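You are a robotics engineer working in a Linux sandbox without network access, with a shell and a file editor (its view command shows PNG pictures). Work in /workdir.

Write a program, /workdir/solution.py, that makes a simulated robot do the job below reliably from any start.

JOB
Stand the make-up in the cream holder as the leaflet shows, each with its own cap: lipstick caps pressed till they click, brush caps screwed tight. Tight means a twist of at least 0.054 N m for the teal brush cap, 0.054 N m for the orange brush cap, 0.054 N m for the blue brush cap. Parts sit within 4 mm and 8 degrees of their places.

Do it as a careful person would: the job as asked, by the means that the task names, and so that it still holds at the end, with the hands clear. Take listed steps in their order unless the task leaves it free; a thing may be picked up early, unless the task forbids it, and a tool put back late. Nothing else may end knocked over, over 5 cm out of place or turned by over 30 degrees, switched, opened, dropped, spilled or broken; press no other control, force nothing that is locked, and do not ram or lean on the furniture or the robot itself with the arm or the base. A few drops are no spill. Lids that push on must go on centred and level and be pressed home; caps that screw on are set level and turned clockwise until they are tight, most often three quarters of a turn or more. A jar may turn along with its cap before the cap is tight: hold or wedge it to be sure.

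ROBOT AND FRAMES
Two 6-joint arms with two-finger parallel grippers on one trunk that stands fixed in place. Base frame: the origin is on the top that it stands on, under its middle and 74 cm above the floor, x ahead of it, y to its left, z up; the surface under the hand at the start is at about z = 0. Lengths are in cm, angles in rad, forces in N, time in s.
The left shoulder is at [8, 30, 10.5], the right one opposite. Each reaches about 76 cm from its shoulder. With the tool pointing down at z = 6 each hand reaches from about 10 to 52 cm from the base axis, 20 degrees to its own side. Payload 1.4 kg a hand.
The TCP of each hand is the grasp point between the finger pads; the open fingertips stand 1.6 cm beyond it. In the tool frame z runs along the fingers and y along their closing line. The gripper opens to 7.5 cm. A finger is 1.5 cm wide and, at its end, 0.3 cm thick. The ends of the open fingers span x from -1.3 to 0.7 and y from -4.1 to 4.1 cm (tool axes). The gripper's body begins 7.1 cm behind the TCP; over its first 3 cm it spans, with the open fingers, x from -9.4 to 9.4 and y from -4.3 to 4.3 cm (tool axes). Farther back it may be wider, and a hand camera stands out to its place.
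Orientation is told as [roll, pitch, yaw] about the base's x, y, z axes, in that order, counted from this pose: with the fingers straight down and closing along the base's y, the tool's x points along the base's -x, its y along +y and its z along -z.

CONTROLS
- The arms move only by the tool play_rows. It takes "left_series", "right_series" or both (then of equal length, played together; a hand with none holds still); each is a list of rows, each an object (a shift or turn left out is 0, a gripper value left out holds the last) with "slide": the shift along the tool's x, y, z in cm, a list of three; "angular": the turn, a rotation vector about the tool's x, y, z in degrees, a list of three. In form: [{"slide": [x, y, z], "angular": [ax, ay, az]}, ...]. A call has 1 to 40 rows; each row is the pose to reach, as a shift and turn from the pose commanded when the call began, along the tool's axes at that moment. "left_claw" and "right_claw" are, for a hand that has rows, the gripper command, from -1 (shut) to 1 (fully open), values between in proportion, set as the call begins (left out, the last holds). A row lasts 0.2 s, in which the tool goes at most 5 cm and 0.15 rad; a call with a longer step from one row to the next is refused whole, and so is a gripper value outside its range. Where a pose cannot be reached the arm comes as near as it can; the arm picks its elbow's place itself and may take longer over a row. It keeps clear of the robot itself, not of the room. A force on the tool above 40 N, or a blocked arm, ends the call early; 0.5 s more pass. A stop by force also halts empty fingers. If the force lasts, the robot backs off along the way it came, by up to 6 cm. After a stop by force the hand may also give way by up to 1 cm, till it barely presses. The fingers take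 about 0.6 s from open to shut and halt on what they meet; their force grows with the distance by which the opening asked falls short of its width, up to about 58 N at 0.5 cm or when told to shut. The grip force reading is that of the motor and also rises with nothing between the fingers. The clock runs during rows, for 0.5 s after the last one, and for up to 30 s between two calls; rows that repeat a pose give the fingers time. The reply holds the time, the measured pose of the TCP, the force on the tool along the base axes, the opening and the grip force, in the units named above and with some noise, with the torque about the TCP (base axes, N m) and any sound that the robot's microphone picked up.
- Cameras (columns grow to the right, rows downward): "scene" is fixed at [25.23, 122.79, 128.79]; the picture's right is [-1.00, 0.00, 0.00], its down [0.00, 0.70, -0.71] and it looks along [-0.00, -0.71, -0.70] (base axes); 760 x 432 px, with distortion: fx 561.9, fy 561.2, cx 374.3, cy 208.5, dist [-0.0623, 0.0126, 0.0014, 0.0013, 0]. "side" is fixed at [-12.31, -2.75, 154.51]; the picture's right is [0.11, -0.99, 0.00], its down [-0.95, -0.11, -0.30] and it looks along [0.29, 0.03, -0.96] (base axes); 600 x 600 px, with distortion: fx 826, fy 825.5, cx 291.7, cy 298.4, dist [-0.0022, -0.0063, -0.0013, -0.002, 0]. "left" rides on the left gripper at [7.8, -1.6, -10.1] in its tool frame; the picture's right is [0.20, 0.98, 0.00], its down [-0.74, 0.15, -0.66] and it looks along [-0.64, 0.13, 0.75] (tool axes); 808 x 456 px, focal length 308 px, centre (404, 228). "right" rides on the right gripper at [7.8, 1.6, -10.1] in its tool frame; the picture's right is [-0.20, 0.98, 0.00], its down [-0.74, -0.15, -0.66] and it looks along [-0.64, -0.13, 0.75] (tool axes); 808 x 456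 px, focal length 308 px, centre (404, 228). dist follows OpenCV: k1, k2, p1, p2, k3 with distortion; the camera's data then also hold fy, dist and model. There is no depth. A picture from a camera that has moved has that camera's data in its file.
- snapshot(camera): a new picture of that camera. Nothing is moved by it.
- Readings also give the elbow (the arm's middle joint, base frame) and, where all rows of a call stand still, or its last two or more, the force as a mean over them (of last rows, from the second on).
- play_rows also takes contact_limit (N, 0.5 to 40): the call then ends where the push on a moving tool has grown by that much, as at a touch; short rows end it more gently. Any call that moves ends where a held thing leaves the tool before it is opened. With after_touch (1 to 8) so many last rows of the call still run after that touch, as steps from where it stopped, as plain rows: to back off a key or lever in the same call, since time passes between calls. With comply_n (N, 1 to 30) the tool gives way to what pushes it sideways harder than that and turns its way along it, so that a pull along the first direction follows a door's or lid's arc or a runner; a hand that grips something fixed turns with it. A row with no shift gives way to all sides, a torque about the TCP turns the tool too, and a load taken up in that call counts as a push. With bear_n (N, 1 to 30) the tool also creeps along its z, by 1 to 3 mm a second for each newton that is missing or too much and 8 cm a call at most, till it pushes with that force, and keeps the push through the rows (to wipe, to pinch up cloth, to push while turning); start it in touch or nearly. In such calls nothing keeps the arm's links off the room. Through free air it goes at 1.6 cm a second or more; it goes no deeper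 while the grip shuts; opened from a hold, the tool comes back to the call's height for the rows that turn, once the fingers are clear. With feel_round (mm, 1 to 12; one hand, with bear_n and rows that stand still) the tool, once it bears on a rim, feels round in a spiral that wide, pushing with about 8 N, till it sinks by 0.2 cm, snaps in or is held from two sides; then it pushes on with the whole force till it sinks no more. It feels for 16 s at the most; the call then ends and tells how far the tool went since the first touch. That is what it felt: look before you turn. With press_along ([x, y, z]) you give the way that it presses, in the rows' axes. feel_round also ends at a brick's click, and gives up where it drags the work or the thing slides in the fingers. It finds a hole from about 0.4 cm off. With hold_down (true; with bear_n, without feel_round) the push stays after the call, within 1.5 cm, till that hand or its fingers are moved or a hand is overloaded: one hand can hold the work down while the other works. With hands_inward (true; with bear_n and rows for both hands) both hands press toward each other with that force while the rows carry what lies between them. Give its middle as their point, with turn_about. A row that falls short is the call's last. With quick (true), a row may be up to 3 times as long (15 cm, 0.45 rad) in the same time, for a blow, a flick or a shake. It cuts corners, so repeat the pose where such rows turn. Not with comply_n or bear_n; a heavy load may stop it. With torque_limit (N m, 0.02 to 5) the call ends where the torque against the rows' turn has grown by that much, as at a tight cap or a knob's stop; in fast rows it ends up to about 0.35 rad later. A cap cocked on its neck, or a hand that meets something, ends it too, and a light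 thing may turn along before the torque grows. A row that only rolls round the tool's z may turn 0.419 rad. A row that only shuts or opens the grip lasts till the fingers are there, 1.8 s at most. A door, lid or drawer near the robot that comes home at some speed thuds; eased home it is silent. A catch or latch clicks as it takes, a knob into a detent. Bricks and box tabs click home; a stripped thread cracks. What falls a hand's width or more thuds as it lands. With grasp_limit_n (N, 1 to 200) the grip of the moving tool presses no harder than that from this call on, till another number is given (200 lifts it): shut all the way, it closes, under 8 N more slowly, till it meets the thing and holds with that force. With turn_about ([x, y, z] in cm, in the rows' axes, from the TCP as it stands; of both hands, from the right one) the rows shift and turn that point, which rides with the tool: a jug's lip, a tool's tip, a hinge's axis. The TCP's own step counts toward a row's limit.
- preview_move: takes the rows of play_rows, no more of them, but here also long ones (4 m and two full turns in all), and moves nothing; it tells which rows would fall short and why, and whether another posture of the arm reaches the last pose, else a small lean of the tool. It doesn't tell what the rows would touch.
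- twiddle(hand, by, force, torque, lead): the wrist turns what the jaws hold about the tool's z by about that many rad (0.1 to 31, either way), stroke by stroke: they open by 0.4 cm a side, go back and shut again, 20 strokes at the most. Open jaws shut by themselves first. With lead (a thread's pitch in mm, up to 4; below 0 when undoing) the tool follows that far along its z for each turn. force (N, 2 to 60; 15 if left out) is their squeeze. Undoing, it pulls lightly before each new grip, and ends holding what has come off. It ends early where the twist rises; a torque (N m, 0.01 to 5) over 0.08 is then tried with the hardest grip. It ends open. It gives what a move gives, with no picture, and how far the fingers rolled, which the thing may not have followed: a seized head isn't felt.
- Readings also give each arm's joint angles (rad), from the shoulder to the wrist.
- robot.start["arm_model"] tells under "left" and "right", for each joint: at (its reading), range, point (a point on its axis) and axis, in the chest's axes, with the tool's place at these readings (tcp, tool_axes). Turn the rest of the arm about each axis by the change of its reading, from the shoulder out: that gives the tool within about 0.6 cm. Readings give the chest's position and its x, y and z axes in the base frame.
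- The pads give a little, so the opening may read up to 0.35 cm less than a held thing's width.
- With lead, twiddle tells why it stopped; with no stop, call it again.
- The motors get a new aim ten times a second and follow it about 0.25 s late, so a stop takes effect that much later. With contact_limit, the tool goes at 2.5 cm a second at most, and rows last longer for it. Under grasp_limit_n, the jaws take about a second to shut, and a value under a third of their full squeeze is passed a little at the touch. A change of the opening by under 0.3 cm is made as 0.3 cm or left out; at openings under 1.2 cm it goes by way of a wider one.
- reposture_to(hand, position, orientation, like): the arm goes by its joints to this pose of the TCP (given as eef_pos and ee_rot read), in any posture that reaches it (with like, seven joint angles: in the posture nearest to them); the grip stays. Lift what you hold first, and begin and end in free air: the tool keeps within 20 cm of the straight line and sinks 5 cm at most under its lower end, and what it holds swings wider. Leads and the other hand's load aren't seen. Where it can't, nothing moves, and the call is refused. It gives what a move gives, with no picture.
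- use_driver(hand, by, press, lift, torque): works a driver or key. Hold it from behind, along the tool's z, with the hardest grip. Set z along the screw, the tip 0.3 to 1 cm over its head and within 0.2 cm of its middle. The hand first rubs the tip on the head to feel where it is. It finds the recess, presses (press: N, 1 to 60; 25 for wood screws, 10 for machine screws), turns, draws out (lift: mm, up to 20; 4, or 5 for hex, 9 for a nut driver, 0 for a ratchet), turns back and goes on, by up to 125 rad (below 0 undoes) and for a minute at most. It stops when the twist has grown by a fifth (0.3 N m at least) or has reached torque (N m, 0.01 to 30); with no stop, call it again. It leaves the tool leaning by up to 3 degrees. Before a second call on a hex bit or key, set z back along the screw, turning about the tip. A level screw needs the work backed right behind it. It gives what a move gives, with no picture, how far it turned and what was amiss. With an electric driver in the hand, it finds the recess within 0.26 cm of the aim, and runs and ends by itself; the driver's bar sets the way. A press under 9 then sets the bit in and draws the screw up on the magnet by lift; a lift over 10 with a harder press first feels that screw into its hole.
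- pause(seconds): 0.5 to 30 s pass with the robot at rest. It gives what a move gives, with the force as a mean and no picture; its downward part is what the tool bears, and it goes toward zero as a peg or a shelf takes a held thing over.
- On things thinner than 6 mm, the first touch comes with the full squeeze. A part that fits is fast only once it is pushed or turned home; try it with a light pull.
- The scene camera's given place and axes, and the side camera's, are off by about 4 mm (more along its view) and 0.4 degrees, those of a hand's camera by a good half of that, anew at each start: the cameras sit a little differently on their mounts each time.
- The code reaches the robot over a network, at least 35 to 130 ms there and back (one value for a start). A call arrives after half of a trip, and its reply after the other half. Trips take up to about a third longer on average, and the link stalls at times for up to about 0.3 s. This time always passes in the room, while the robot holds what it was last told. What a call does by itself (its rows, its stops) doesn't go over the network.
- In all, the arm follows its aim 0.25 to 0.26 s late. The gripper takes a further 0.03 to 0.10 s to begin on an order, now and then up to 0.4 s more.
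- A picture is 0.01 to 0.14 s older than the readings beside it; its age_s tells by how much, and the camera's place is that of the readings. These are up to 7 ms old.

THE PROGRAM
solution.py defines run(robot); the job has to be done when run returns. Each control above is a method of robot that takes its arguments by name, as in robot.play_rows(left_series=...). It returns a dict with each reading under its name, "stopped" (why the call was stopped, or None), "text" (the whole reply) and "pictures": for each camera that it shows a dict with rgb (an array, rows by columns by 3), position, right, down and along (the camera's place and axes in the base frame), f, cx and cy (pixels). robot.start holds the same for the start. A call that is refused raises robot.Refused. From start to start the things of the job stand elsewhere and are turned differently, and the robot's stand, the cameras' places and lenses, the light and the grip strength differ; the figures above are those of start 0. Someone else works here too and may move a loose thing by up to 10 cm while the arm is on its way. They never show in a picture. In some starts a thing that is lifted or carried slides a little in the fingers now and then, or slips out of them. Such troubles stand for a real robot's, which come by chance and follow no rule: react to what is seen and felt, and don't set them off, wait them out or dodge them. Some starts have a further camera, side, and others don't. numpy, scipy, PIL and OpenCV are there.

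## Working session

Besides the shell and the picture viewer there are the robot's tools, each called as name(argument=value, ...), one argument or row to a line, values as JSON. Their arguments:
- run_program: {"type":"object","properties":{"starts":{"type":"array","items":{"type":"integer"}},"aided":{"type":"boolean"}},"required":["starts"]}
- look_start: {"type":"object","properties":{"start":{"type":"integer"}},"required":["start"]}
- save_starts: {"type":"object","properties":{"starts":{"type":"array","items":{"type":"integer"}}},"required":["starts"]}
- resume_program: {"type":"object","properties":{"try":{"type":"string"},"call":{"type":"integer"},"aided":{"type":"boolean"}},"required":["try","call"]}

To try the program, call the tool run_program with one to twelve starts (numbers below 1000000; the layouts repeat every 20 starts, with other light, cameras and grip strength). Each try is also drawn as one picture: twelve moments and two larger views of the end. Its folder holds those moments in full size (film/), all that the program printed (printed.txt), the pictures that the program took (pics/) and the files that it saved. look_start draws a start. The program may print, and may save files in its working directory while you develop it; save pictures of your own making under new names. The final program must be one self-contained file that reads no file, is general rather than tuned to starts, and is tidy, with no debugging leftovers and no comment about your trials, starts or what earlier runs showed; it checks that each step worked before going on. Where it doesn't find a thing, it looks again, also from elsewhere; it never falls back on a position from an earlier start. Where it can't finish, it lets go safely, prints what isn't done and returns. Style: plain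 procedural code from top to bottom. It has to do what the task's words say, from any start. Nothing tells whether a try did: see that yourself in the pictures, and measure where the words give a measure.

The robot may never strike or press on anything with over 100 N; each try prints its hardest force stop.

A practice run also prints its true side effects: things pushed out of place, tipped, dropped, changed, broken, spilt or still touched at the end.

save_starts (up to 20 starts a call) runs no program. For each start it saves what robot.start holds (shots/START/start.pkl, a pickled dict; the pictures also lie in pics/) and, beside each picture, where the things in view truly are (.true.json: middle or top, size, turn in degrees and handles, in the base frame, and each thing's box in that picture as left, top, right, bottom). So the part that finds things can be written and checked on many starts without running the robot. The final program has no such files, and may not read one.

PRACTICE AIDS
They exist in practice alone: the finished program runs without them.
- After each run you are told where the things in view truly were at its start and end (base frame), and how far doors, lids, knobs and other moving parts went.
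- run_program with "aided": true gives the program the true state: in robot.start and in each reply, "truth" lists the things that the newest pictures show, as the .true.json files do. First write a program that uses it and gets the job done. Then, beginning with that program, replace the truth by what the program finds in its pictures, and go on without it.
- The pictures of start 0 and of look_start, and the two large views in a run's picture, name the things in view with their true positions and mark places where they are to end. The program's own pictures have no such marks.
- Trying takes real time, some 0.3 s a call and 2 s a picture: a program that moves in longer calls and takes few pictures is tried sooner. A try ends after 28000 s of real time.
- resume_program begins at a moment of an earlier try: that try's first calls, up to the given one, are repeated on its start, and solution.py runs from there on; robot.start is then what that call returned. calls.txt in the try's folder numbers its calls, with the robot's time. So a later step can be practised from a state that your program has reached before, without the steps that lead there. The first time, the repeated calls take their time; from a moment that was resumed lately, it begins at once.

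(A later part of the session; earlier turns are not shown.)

```bash
cd /workdir && sed -n 430,1015p solution.py
```

```text
    rgb = picture['rgb'].astype(np.float32)
    grey = rgb[400:450, 260:550].mean((0, 1))
    rgb *= grey.mean() / grey * 70 / max(np.median(rgb), 20)
    return SimpleNamespace(rgb=rgb, smooth=cv2.GaussianBlur(rgb, (0, 0), 0.8), maps={},
                           focus=picture['f'], centre=np.array([picture['cx'], picture['cy']]) - 0.5)


def chroma(rgb, colour):
    """The pixels' tints as complex numbers, turned so that a colour's hue lies on the real axis."""
    red, green, blue = np.moveaxis(np.log(np.maximum(rgb, 0) + 6), -1, 0)
    tint = 0.866 * (red - green) + 1j * ((red + green) / 2 - blue)
    return tint * np.exp(-0.5j * DEG * sum(COLOURS[colour][:2]))


def likeness(rgb, colour):
    """How strongly pixels show a colour."""
    if colour == 'dark':
        return -np.log(np.maximum(rgb, 0) + 6).mean(-1)
    low, high, saturation = COLOURS[colour]
    tint = chroma(rgb, colour)
    inside = (high - low) / 2 - abs(np.angle(tint)) / DEG
    return abs(tint) / saturation * np.clip(0.5 + inside / 8, 0, 1)


def colour_map(view, colour):
    if colour not in view.maps:
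        view.maps[colour] = likeness(view.smooth, colour).astype(np.float32)
    return view.maps[colour]


def sample(image, pixels):
    at = pixels.astype(np.float32)
    return cv2.remap(image, at[..., 0], at[..., 1], cv2.INTER_LINEAR, borderMode=cv2.BORDER_REPLICATE)


def project(view, points):
    """Pixels of points given in the camera's frame."""
    return view.focus * points[..., :2] / np.maximum(points[..., 2:], 0.5) + view.centre


def in_frame(view, pixels, margin=5):
    return ((pixels > margin) & (pixels < np.array(view.rgb.shape[1::-1]) - 1 - margin)).all(-1)


def draw(view, T, rows):
    """Pixels of outline rows whose frame is T from the camera, and inward normals in the picture."""
    pixels = project(view, apply(T, rows[:, :3]))
    tangent = unit(project(view, apply(T, rows[:, :3] + 0.01 * rows[:, 3:6])) - pixels)
    inward = project(view, apply(T, rows[:, :3] + 0.01 * rows[:, 6:])) - pixels
    normal = tangent[:, ::-1] * [1, -1]
    return pixels, normal * np.where((normal * inward).sum(1) < 0, -1, 1)[:, None]


def screens(hand):
    """Name, colour and faces, in the camera's frame, of all bodies that may hide something from it."""
    to_camera = inverse(camera(hand))
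    bodies = []
    for other in HANDS:
        for corners in finger_bodies(job.arms[other].opening):
            faces = hull(apply(to_camera @ where(other), corners))
            bodies.append((other, 'grey', faces - [0, 0, 0, 0.09 if other == hand else 1.0]))
    for thing in known():
        back = inverse(to_camera @ where(thing.name))
        bodies += [(thing.name, part.colour or 'grey', part.faces @ back) for part in thing.parts]
    return bodies


def visible(view, thing, T, bodies):
    """The outline rows and colours that the camera sees of a thing at T, and their share of all.

    An edge doesn't show behind another body, nor in front of one that has its own colour.
    """
    eye = inverse(T)[:3, 3]
    rows, colours = outline(thing, eye)
    keep = ~np.any([behind(part.faces, eye, rows[:, :3]) for part in thing.parts], 0)
    points, beyond = apply(T, rows[:, :3]), 2 * apply(T, rows[:, :3] - 0.08 * unit(rows[:, 6:]))
    others = [(colour, faces) for name, colour, faces in bodies if name != thing.name]
    for colour, faces in others:
        if colour in colours:
            keep &= (colours != colour) | ~behind(faces, np.zeros(3), beyond) | behind(faces, np.zeros(3), points)
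    whole = keep.sum()
    keep &= (points[:, 2] > 3) & (points[:, 2] < 45) & in_frame(view, project(view, points))
    for colour, faces in others:
        keep[keep] = ~behind(faces, np.zeros(3), points[keep])
    return rows[keep], colours[keep], keep.sum() / max(whole, 1)


def snap(view, pixels, normals, colours, reach):
    """The shift in the picture that lays an outline best on its colours, and how well (0 to 1)."""
    steps = np.arange(-reach, reach + 1, 1.0 + (reach > 16))
    shifts = np.stack(np.meshgrid(steps, steps), -1).reshape(-1, 2)
    total, count = np.zeros(len(shifts)), 0
    for colour in set(colours) - {None}:
        own = colours == colour
        at, step = shifts[:, None] + pixels[own], 1.5 * normals[own]
        rise = sample(colour_map(view, colour), at + step) - sample(colour_map(view, colour), at - step)
        total += np.tanh(rise / 0.25).clip(-0.3).sum(1)
        count += own.sum()
    score = total / max(count, 1)
    best = np.argmax(score - 0.06 * (shifts ** 2).sum(1) / reach ** 2)
    return shifts[best], score[best]


def find_edges(view, pixels, normals, colours, reach):
    """For each outline pixel, the edge nearby along its normal, and whether there is one."""
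    steps = np.arange(-reach - 2, reach + 2.1, 0.5)
    line = pixels[:, None] + steps[:, None] * normals[:, None]
    aside = (normals[:, ::-1] * [1, -1])[:, None]
    profile = sum(sample(view.rgb, line + k * aside) for k in (-1, 0, 1)) / 3
    change = profile[:, 4:] - profile[:, :-4]
    grey = change.mean(-1, keepdims=True)
    slope = np.sqrt((grey ** 2)[..., 0] + 2 * ((change - grey) ** 2).sum(-1))
    middle = slope[:, 2:-2]
    valid = (middle >= slope[:, 1:-3]) & (middle > slope[:, 3:-1]) & (middle > 5)
    worth = np.sqrt(middle) * np.exp(-0.7 * (steps[4:-4] / reach) ** 2)
    for colour in set(colours) - {None}:
        own = colours == colour
        shown = likeness(profile[own], colour)
        rise = shown[:, 8:] - shown[:, :-8]
        if colour in COLOURS:
            shown = chroma(profile[own], colour).real / COLOURS[colour][2]
            rise = np.maximum(rise, 0.7 * (shown[:, 8:] - shown[:, :-8]))
        valid[own] &= rise > 0.07
        worth[own] *= np.sqrt(rise.clip(0, 0.5))
    peak = np.argmax(worth * valid, 1)
    index = np.arange(len(peak))
    around = slope[index[:, None], peak[:, None] + np.arange(5)]
    weight = np.maximum(around - np.maximum(around[:, :1], around[:, -1:]).clip(None, 0.9 * around[:, 2:3]), 0)
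    offset = steps[4:-4][peak] + weight @ np.linspace(-1, 1, 5) / (weight.sum(1) + 1e-9)
    return pixels + offset[:, None] * normals, valid[index, peak]


def sensitivity(view, frame, points, slots, state):
    """How the pixels of points move with each number of the estimate."""
    pixels = project(view, apply(frame(state), points))
    columns = []
    for slot in slots:
        nudged = state.copy()
        nudged[slot] += 1e-4
        columns.append((project(view, apply(frame(nudged), points)) - pixels) / 1e-4)
    return np.stack(columns, -1)


def fit(view, frame, rows, colours, slots, shift, reaches):
    """Update the estimate so that an outline, in a frame that depends on it, lies on the edges.

    Tells the share of the outline that matches, and how far the estimate had to give (in sigmas).
    """
    before, spread = job.state[slots], job.cover[np.ix_(slots, slots)]
    prior = np.linalg.inv(spread)
    state = job.state.copy()
    for reach in reaches:
        pixels, normals = draw(view, frame(state), rows)
        edges, found = find_edges(view, pixels + shift, normals, colours, reach)
        miss = ((edges - pixels) * normals).sum(1)
        doubt = (miss - normals @ shift) / (0.15 * reach ** 1.5)
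        weight = found / (1 + doubt ** 2) / (1 + len(miss) / 150) / EDGE_NOISE ** 2
        J = (sensitivity(view, frame, rows[:, :3], slots, state) * normals[..., None]).sum(1)
        weighted = (J - weight @ J / (weight.sum() + EDGE_BIAS ** -2)).T * weight
        information = prior + weighted @ J
        state[slots] += np.linalg.solve(information, prior @ (before - state[slots]) + weighted @ miss)
        shift = np.zeros(2)
    change, gain = state[slots] - before, job.cover[:, slots] @ prior
    job.state = job.state + gain @ change
    job.cover = job.cover - gain @ (spread - np.linalg.inv(information)) @ gain.T
    job.cover = (job.cover + job.cover.T) / 2
    return np.mean(found & (abs(miss) < 1.0)), np.sqrt(change @ prior @ change)


def remember():
    return job.state.copy(), job.cover.copy(), [(thing.parent, thing.anchor) for thing in job.things.values()]


def recall(memory):
    job.state, job.cover = memory[0].copy(), memory[1].copy()
    for thing, (parent, anchor) in zip(job.things.values(), memory[2]):
        thing.parent, thing.anchor = parent, anchor


def take_picture(hand):
    """A new picture. The joints' offsets may have drifted with the way gone since the last one."""
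    arm = job.arms[hand]
    way = abs(arm.angles - arm.seen_at)
    loosen(arm.slot, DEG * (0.03 + 0.08 * np.tanh(way / 0.01) + 0.35 * np.tanh(np.linalg.norm(way))))
    arm.seen_at = arm.angles
    view = develop(job.robot.snapshot(camera=hand)['pictures'][hand])
    view.hand = hand
    return view


def fit_mount(hand, view):
    """Find how the camera sits on its mount from the outline of the fingers."""
    arm = job.arms[hand]
    rows = finger_outline(arm.opening)
    before, results = remember(), []
    for reaches in ((12, 8, 5, 3, 2, 2), (22, 16, 12, 8, 5, 3, 2, 2), (6, 4, 3, 2, 2)):
        recall(before)
        match, _ = fit(view, lambda state: inverse(mount(hand, state)), rows,
                       np.full(len(rows), 'dark', object), arm.mount_slot, np.zeros(2), reaches)
        results.append((match, remember()))
    match, best = max(results, key=lambda result: result[0])
    recall(best)
    return match


def fit_thing(view, thing, bodies, reaches=(4, 3, 2, 2, 2)):
    """Fit a thing near its expected pose. Tells its match (None if out of sight) and the surprise."""
    def frame(state):
        return inverse(camera(view.hand, state)) @ where(thing.name, state)

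    rows, colours, share = visible(view, thing, frame(job.state), bodies)
    if share < 0.25 or len(rows) < (12 if thing.parent in HANDS else 20):
        return None, 0.0
    family = chain(thing.name)
    slots = [job.things[name].slot for name in family[:-1]]
    if family[-1] != view.hand:
        slots += [np.r_[arm.slot, arm.foot_slot] for name, arm in job.arms.items() if name in (view.hand, family[-1])]
    slots = np.concatenate(slots)
    J = sensitivity(view, frame, rows[:, :3].mean(0), slots, job.state)
    doubt = np.sqrt(np.trace(J @ job.cover[np.ix_(slots, slots)] @ J.T))
    shift, score = snap(view, *draw(view, frame(job.state), rows), colours, int(min(5 + 3 * doubt, 30)))
    if score < 0.2:
        return 0.0, 0.0
    return fit(view, frame, rows, colours, slots, shift, reaches)


def holder_guesses(view):
    """Poses of the holder at which its gold rims agree with the picture."""
    step, corner = 0.25, np.array([5.0, -40.0])
    grid = np.stack(np.meshgrid(np.arange(220), np.arange(320), indexing='ij'), -1) * step + corner
    pixels = project(view, apply(inverse(camera(view.hand)), np.dstack([grid, 0 * grid[..., 0] + HOLDER_TOP])))
    gold = sample(colour_map(view, 'gold').clip(0, 0.9), pixels) * in_frame(view, pixels, 0)
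    gold = cv2.morphologyEx(gold.astype(np.float32), cv2.MORPH_TOPHAT, np.ones((5, 5)))
    rims = np.vstack([line[:, :3] + 0.15 * line[:, 6:] for _, line in job.things['holder'].marks])
    guesses = []
    for yaw in np.arange(0, 360, 5) * DEG:
        kernel = np.zeros((81, 81), np.float32)
        np.add.at(kernel, tuple((apply(pose(turn=yaw * UP), rims)[:, :2].T / step + 40.5).astype(int)), 1)
        kernel = cv2.GaussianBlur(kernel, (0, 0), 1.6) - cv2.GaussianBlur(kernel, (0, 0), 5)
        score = cv2.filter2D(gold, -1, kernel, borderType=cv2.BORDER_CONSTANT)
        guesses.append((score.max(), yaw, grid.reshape(-1, 2)[score.argmax()]))
    peaks = [guess for i, guess in enumerate(guesses) if guess[0] >= max(guesses[i - 1][0], guesses[i - 71][0])]
    return [pose([*at, 0], yaw * UP) for _, yaw, at in sorted(peaks, key=lambda guess: -guess[0])[:4]]


def standing_guesses(view, thing, floor):
    """Poses on a floor at which a thing would show its colours, with none of them beside it."""
    x, y = np.meshgrid(np.arange(10, job.far, 0.3), np.arange(-54, 54, 0.3), indexing='ij')
    grid = np.dstack([x, y, np.full_like(x, floor)])
    eye = camera(view.hand)
    aside = unit(np.cross(grid - eye[:3, 3], UP))

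    def shown(colour, points):
        pixels = project(view, apply(inverse(eye), points))
        return sample(colour_map(view, colour).clip(0, 0.7), pixels) * in_frame(view, pixels, 0)

    score = 0
    for part in thing.parts:
        if part.colour in COLOURS:
            middle = grid + (part.low + part.high) / 2 * UP
            inside = sum(shown(part.colour, grid + z * UP + k * part.half * aside)
                         for z in np.linspace(part.low, part.high, 4) for k in (-0.5, 0.5)) / 8
            score = score + np.sqrt(inside) - sum(
                shown(part.colour, middle + k * (1.3 * part.half + 0.5) * aside) for k in (-1, 1)) / 2
    score = cv2.GaussianBlur(score.astype(np.float32), (0, 0), 1)
    peaks = (score == cv2.dilate(score, np.ones((9, 9)))) & (score > max(0.35, 0.6 * score.max()))
    yaws = np.arange(4) * np.pi / 8 if thing.kind == 'bottle' else [0]
    return [pose(at, yaw * UP) for at in grid[peaks][np.argsort(-score[peaks])[:4]] for yaw in yaws]


def has_colour(view, thing, bodies):
    """Whether the uppermost coloured part of a thing shows its colour (None where it is hidden).

    The glossy base of a lipstick mirrors its surroundings, so its stick is what tells.
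    """
    if thing.kind == 'holder':
        return True
    part = [part for part in thing.parts if part.colour == thing.colour][-1]
    T = inverse(camera(view.hand)) @ where(thing.name)
    front = unit(inverse(T)[:3, 3] * [1, 1, 0])
    points = apply(T, [z * UP + part.half * (0.4 * front + k * np.cross(UP, front))
                       for z in np.linspace(part.low, part.high, 7)[2:5] for k in (-0.4, 0, 0.4)])
    shown = in_frame(view, project(view, points))
    for name, _, faces in bodies:
        shown &= name == thing.name or ~behind(faces, np.zeros(3), points)
    if shown.sum() < 6:
        return None
    tint = chroma(np.median(sample(view.smooth, project(view, points[shown])[None])[0], 0), thing.colour)
    low, high, saturation = COLOURS[thing.colour]
    return bool(abs(np.angle(tint)) < (high - low) / 2 * DEG
                and abs(tint) > saturation * (0.6 if thing.kind == 'lipstick' else 0.25))


def plausible(thing, spot):
    """Whether a thing may be there: near where it was or else on its side, and not inside another."""
    if any(other.match and other.parent == 'base' and np.hypot(*(where(other.name)[:2, 3] - spot)) < 1.5
           for other in known() if other is not thing):
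        return False
    if thing.last is not None:
        return np.hypot(*(spot - thing.last)) < 16
    return thing.kind == 'holder' or (spot[1] - where('holder')[1, 3]) * job.arms[thing.hand].side > 0


def search(view, thing):
    """Look for a loose thing all over a picture. Where it isn't found, nothing changes.

    Some of the holder's sockets also fit when it is turned the wrong way, so it has to match better.
    """
    before, results = remember(), [(0.0, 0.0, remember())]
    if thing.kind == 'holder':
        guesses, reaches = holder_guesses(view), (10, 8, 6, 4, 3, 2, 2)
        sigma, least_match, least_share = [2, 2, 0.02], 0.85, 0.5 if thing.done else 0.7
    else:
        floor = RACK_TOP if thing.kind == 'brush' else TRAY_FLOOR
        guesses, reaches = standing_guesses(view, thing, floor), (5, 4, 3, 2, 2)
        sigma, least_match, least_share = [0.5, 0.5, 0.1 if thing.last is None else 0.3], 0.6, 0.7
    for guess in guesses:
        if not plausible(thing, guess[:2, 3]):
            continue
        recall(before)
        put(thing, 'base', guess, sigma + [0.002, 0.002, 0.2 if thing.kind in ('holder', 'bottle') else 0.002])
        bodies = screens(view.hand)
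        match, surprise = fit_thing(view, thing, bodies, reaches)
        share = visible(view, thing, inverse(camera(view.hand)) @ where(thing.name), bodies)[2]
        if match and match > least_match and share > least_share and has_colour(view, thing, bodies):
            results.append((match * (1 + share) - 0.02 * surprise, match, remember()))
    _, thing.match, best = max(results, key=lambda result: result[0])
    recall(best)
    return bool(thing.match)


def follow(view, thing):
    """Fit a known thing; if that fails, allow that it has shifted. Keeps its match in the thing."""
    before, results = remember(), []
    bodies, is_held = screens(view.hand), thing.parent == view.hand
    for freedom in (0, 1):
        recall(before)
        if freedom and thing.parent in job.things:
            put(thing, *seat_of(thing), play_of(thing))
        else:
            loosen(thing.slot, freedom * play_of(thing), pivot_of(thing))
        thing.match, surprise = fit_thing(view, thing, bodies, (6,) * freedom + (4, 3, 2, 2, 2))
        if thing.match is None or (thing.match > (0.76 if is_held else 0.62) and surprise < 4.5):
            return
        results.append((thing.match - 0.04 * max(surprise - 4.5, 0) - 0.08 * freedom, remember()))
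    if is_held:
        recall(before)
        fit_grip(view, thing, inverse(where(view.hand)) @ where(thing.name))
        results.append((thing.match - 0.08, remember()))
    thing.match, best = max(results, key=lambda result: result[0])
    if thing.match < 0.42:
        thing.match, best = 0.0, before
    recall(best)


def fit_grip(view, thing, grip):
    """Find afresh how a thing sits in the fingers, trying several distances from the camera and leans."""
    before, results = remember(), []
    bodies, pinch = screens(view.hand), apply(grip, thing.pinch * UP)
    sight = unit(pinch - mount(view.hand)[:3, 3]) * [1, 0, 1]
    for depth in (0, -0.3, 0.3, -0.6, 0.6):
        for lean in (0, -3 * DEG, 3 * DEG):
            recall(before)
            put(thing, view.hand, pose(pinch + depth * sight, lean * Y_AXIS) @ pose(-pinch) @ grip,
                [0.25, 0.03, 0.25, 0.5 * DEG, 1.5 * DEG, 0.3 * DEG])
            match, surprise = fit_thing(view, thing, bodies)
            match = match or 0.0
            results.append((match - 0.05 * abs(depth) - 0.3 * abs(lean) - 0.01 * surprise, match, remember()))
    _, thing.match, best = max(results, key=lambda result: result[0])
    recall(best)


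def play_of(thing):
    """How a thing may shift unnoticed: in the fingers, on the table or in its seat."""
    if thing.parent in HANDS:
        return np.array([0.1, 0.03, 0.5, 0.02, 0.1, 0.01])
    if thing.parent == 'base':
        return np.array([0.6, 0.6, 0.01, 0, 0, 0.1 * (thing.kind in ('holder', 'bottle'))])
    return np.array([0.06, 0.06, 0.05 if thing.done and thing.parent == 'holder' else 0.4, 0.03, 0.03, 0.03])


def holder_shows():
    """Whether the last picture agrees with the place of the holder, or of something that stands in it."""
    matches = [thing.match for thing in known() if 'holder' in chain(thing.name) and thing.match is not None]
    return max(matches, default=1.0) > 0.75


def look(hand, wanted=()):
    """Take a picture and fit all things to it. Loose things that aren't in their places, and
    wanted ones that aren't known yet, are searched for."""
    view = take_picture(hand)
    eye, holder = camera(hand)[:3, 3], job.things['holder']
    for thing in sorted(known(), key=lambda thing: (thing is not holder,
                                                    np.linalg.norm(where(thing.name)[:3, 3] - eye))):
        loosen(thing.slot, 0.02 * play_of(thing), pivot_of(thing))
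        follow(view, thing)
        if thing.parent != 'base' or thing is holder:
            continue
        if thing.match and has_colour(view, thing, screens(hand)) is False:
            thing.match = 0.0
        if thing.match == 0 and search(view, thing):
            print(f'The {thing.name} has been moved.')
    if not holder_shows() and search(view, holder):
        print('The holder has been moved.')
    for thing in wanted:
        if not thing.parent:
            search(view, thing)
    for thing in known():
        if thing.match:
            thing.sightings += 1
            thing.last = where(thing.name)[:2, 3]
    return view


# ---------------------------------------------------------------- planning

def bearing(hand, point):
    away = point[:2] - job.arms[hand].points[0, :2]
    return np.arctan2(away[1], away[0])


def heading_of(tool):
    return np.arctan2(-tool[0, 1], tool[1, 1])


def tool_at(point, heading, tilt):
    """The tool with its fingertips round a point, leaning by tilt so that they point along heading."""
    return pose(point, heading * UP) @ pose(turn=(np.pi - tilt) * Y_AXIS) @ pose(-PINCH)


def posture(hand, tool):
    """The joint readings that truly put the tool there, and the room left to the joints' limits."""
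    arm = job.arms[hand]
    angles = arm.zero.copy()
    ahead = bearing(hand, tool[:3, 3])
    angles[[0, 5]] = np.array([ahead, wrapped(heading_of(tool) - ahead)]) * arm.axes[[0, 5], 2]
    angles = solve(hand, inverse(foot(hand, job.state)) @ tool, angles)
    if angles is None:
        return arm.angles, -1.0
    both = np.array([angles - job.state[arm.slot], angles])
    return both[0], min((both - arm.limits[:, 0]).min(), (arm.limits[:, 1] - both).min())


def within_reach(hand, tool, pivot=(0, 0, 0)):
    """The tool's pose, leaned outward about a point of it as far as the wrist needs it."""
    axis, lean = pose(turn=bearing(hand, tool[:3, 3]) * UP)[:3, 1], 0.0
    while lean < 40 * DEG:
        leaned = moved(tool @ pose(pivot), np.r_[0, 0, 0, -lean * axis]) @ inverse(pose(pivot))
        room = posture(hand, leaned)[1]
        if room > 1.0 * DEG:
            return leaned
        lean += np.clip(0.8 * (2 * DEG - room), DEG, 6 * DEG)
    raise Trouble('a pose is out of reach')


def gripper(hand, opening):
    """Corners and faces of the convex pieces of a gripper with its camera."""
    box = np.array([[x, y, z] for x in (-2.4, 2.4) for y in (-2.4, 2.4) for z in (0.3, -3)])
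    pieces = finger_bodies(opening) + [apply(job.arms[hand].mount, box)]
    return np.vstack(pieces), [hull(piece) for piece in pieces]


def clutter(*but):
    """Points on the upper edges of all things, but for the named ones."""
    return np.vstack([apply(where(thing.name), part.skin) for thing in known() for part in thing.parts
                      if thing.name not in but and chain(thing.name)[-1] == 'base'] + [[[0, 0, -9]]])


def clearance(tool, body, points):
    """How far the gripper keeps from these points and from what stands behind and beside the trays."""
    corners, pieces = body
    x, y, z = apply(tool, corners).T
    local = apply(inverse(tool), points)
    return min(min(outside(faces, local).min() for faces in pieces), z.min(),
               (job.far + 5 + 0.3 * z - x).min(), np.maximum(job.wide - y, z - 8.5).min())


def awkwardness(hand, tools, body, points):
    """The cost of taking the tool through these poses; the first one is the lowest."""
    room = min(posture(hand, tool)[1] for tool in tools)
    gap = min(clearance(tool, body, points) for tool in tools)
    turn = wrapped(heading_of(tools[0]) - bearing(hand, tools[0][:3, 3]))
    return (max(6 - room / DEG, 0) ** 2 / 20 + 20 * (room < 0) + max(1.2 - gap, 0) ** 2 * 3 + 10 * (gap < 0.15)
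            + 0.4 * turn ** 2)


def headings(hand, thing, T):
    """The headings from which the fingers can hold a thing that stands at T."""
    ahead = bearing(hand, T[:3, 3])
    if thing.kind == 'bottle':
        return ahead + wrapped(yaw_of(T) - ahead, np.pi / 2) + np.pi / 2 * np.arange(-1, 2)
    return ahead + np.arange(-90, 91, 15) * DEG


# ---------------------------------------------------------------- moving

def play(hand, readings, start=None, **options):
    """Play rows that lead to these readings of the tool's pose, from the present or a given one.

    Tells why the call was stopped, and the number of the row that fell short (0 if none did).
    """
    arm = job.arms[hand]
    back = inverse(arm.read if start is None else start)
    steps = [difference(np.eye(4), back @ reading) for reading in readings]
    rows = [{'slide': step[:3].tolist(), 'angular': (step[3:] / DEG).tolist()} for step in steps]
    if 'opening' in options:
        options[hand + '_claw'] = float(np.clip(options.pop('opening') / 3.75 - 1, -1, 1))
    reply = job.robot.play_rows(**{hand + '_series': rows}, **options)
    take_reading(reply)
    short = re.search(r'out of reach.*?row (\d+)', reply['text'])
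    arm.sent = arm.read if reply['stopped'] or short else arm.sent @ back @ readings[-1]
    job.clicked |= any(sound in reply.get('heard', '') for sound in ('snap', 'click'))
    return (reply['stopped'] or '').split(';')[0], int(short.group(1)) if short else 0


def play_through(hand, readings, **options):
    """Go through these readings in rows of a length that the robot takes."""
    for _ in range(12):
        rows = []
        for before, after in zip([job.arms[hand].read] + readings, readings):
            way = difference(before, after)
            count = int(max(np.linalg.norm(way[:3]) / 4.5, np.linalg.norm(way[3:]) / 0.13)) + 1
            rows += [moved(before, way * (k + 1) / count) for k in range(count)]
        stopped, short = play(hand, rows[:38] + rows[:38][-1:], **options)
        if stopped:
            raise Trouble(stopped)
        readings = rows[short or 38:]
        if not readings:
            return
    raise Trouble('the way is out of reach')


def go_back(hand, sent):
    """Return to an earlier command, which also takes off any push built up since."""
    arm = job.arms[hand]
    way = difference(arm.read, arm.read @ inverse(arm.sent) @ sent)
    count = int(np.linalg.norm(way[:3]) / 0.7) + 2
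    play_through(hand, [moved(arm.read, way * (k + 1) / count) for k in range(count)])


def reading_for(hand, tool):
    return forward(hand, posture(hand, tool)[0])[0]


def glide(hand, *tools, pace=3.0, **options):
    """Take the tool in straight lines through these poses."""
    readings, start = [], where(hand)
    for tool in tools:
        way = difference(start, tool)
        count = int(max(np.linalg.norm(way[:3]) / pace, np.linalg.norm(way[3:]) / 0.11) * 1.3) + 1
        for share in np.arange(1, count + 1) / count:
            eased = share - np.sin(2 * np.pi * share) / 25
            readings.append(reading_for(hand, within_reach(hand, moved(start, eased * way))))
        start = tool
    play_through(hand, readings, **options)


def settle(hand, tool):
    """Come to rest at a pose nearby. A dying wiggle of all joints takes out their friction."""
    angles = posture(hand, tool)[0] - job.arms[hand].slack
    wiggle = np.array([0.7, 1, -1, 1, 1, 1]) * DEG
    sizes = (0, 0.5, -0.45, 0.4, -0.35, 0.3, -0.25, 0.2, -0.15, 0.1, -0.05, 0)
    play_through(hand, [forward(hand, angles + size * wiggle)[0] for size in sizes])


def set_opening(hand, opening, **options):
    play(hand, [job.arms[hand].read] * 2, opening=opening, **options)


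def held(hand):
    return next((thing for thing in known() if thing.parent == hand), None)


def travel(hand, tool, **options):
    """Go up, over all that stands near the way, and down to a pose."""
    start, thing = where(hand), held(hand)
    hang = 2.0
    if thing:
        hang = max(hang, start[2, 3] - apply(where(thing.name), thing.low * UP)[2])
    line = np.linspace(start[:2, 3], tool[:2, 3], 20)
    points = clutter()
    near = np.linalg.norm(points[:, None, :2] - line, axis=2).min(1) < 9
    height = max(points[near, 2].max(initial=RACK_TOP) + 1.8 + hang, tool[2, 3])
    stops = [raised(start, max(height - start[2, 3], 0)), raised(tool, height - tool[2, 3]), tool]
    glide(hand, *stops, **options)
```

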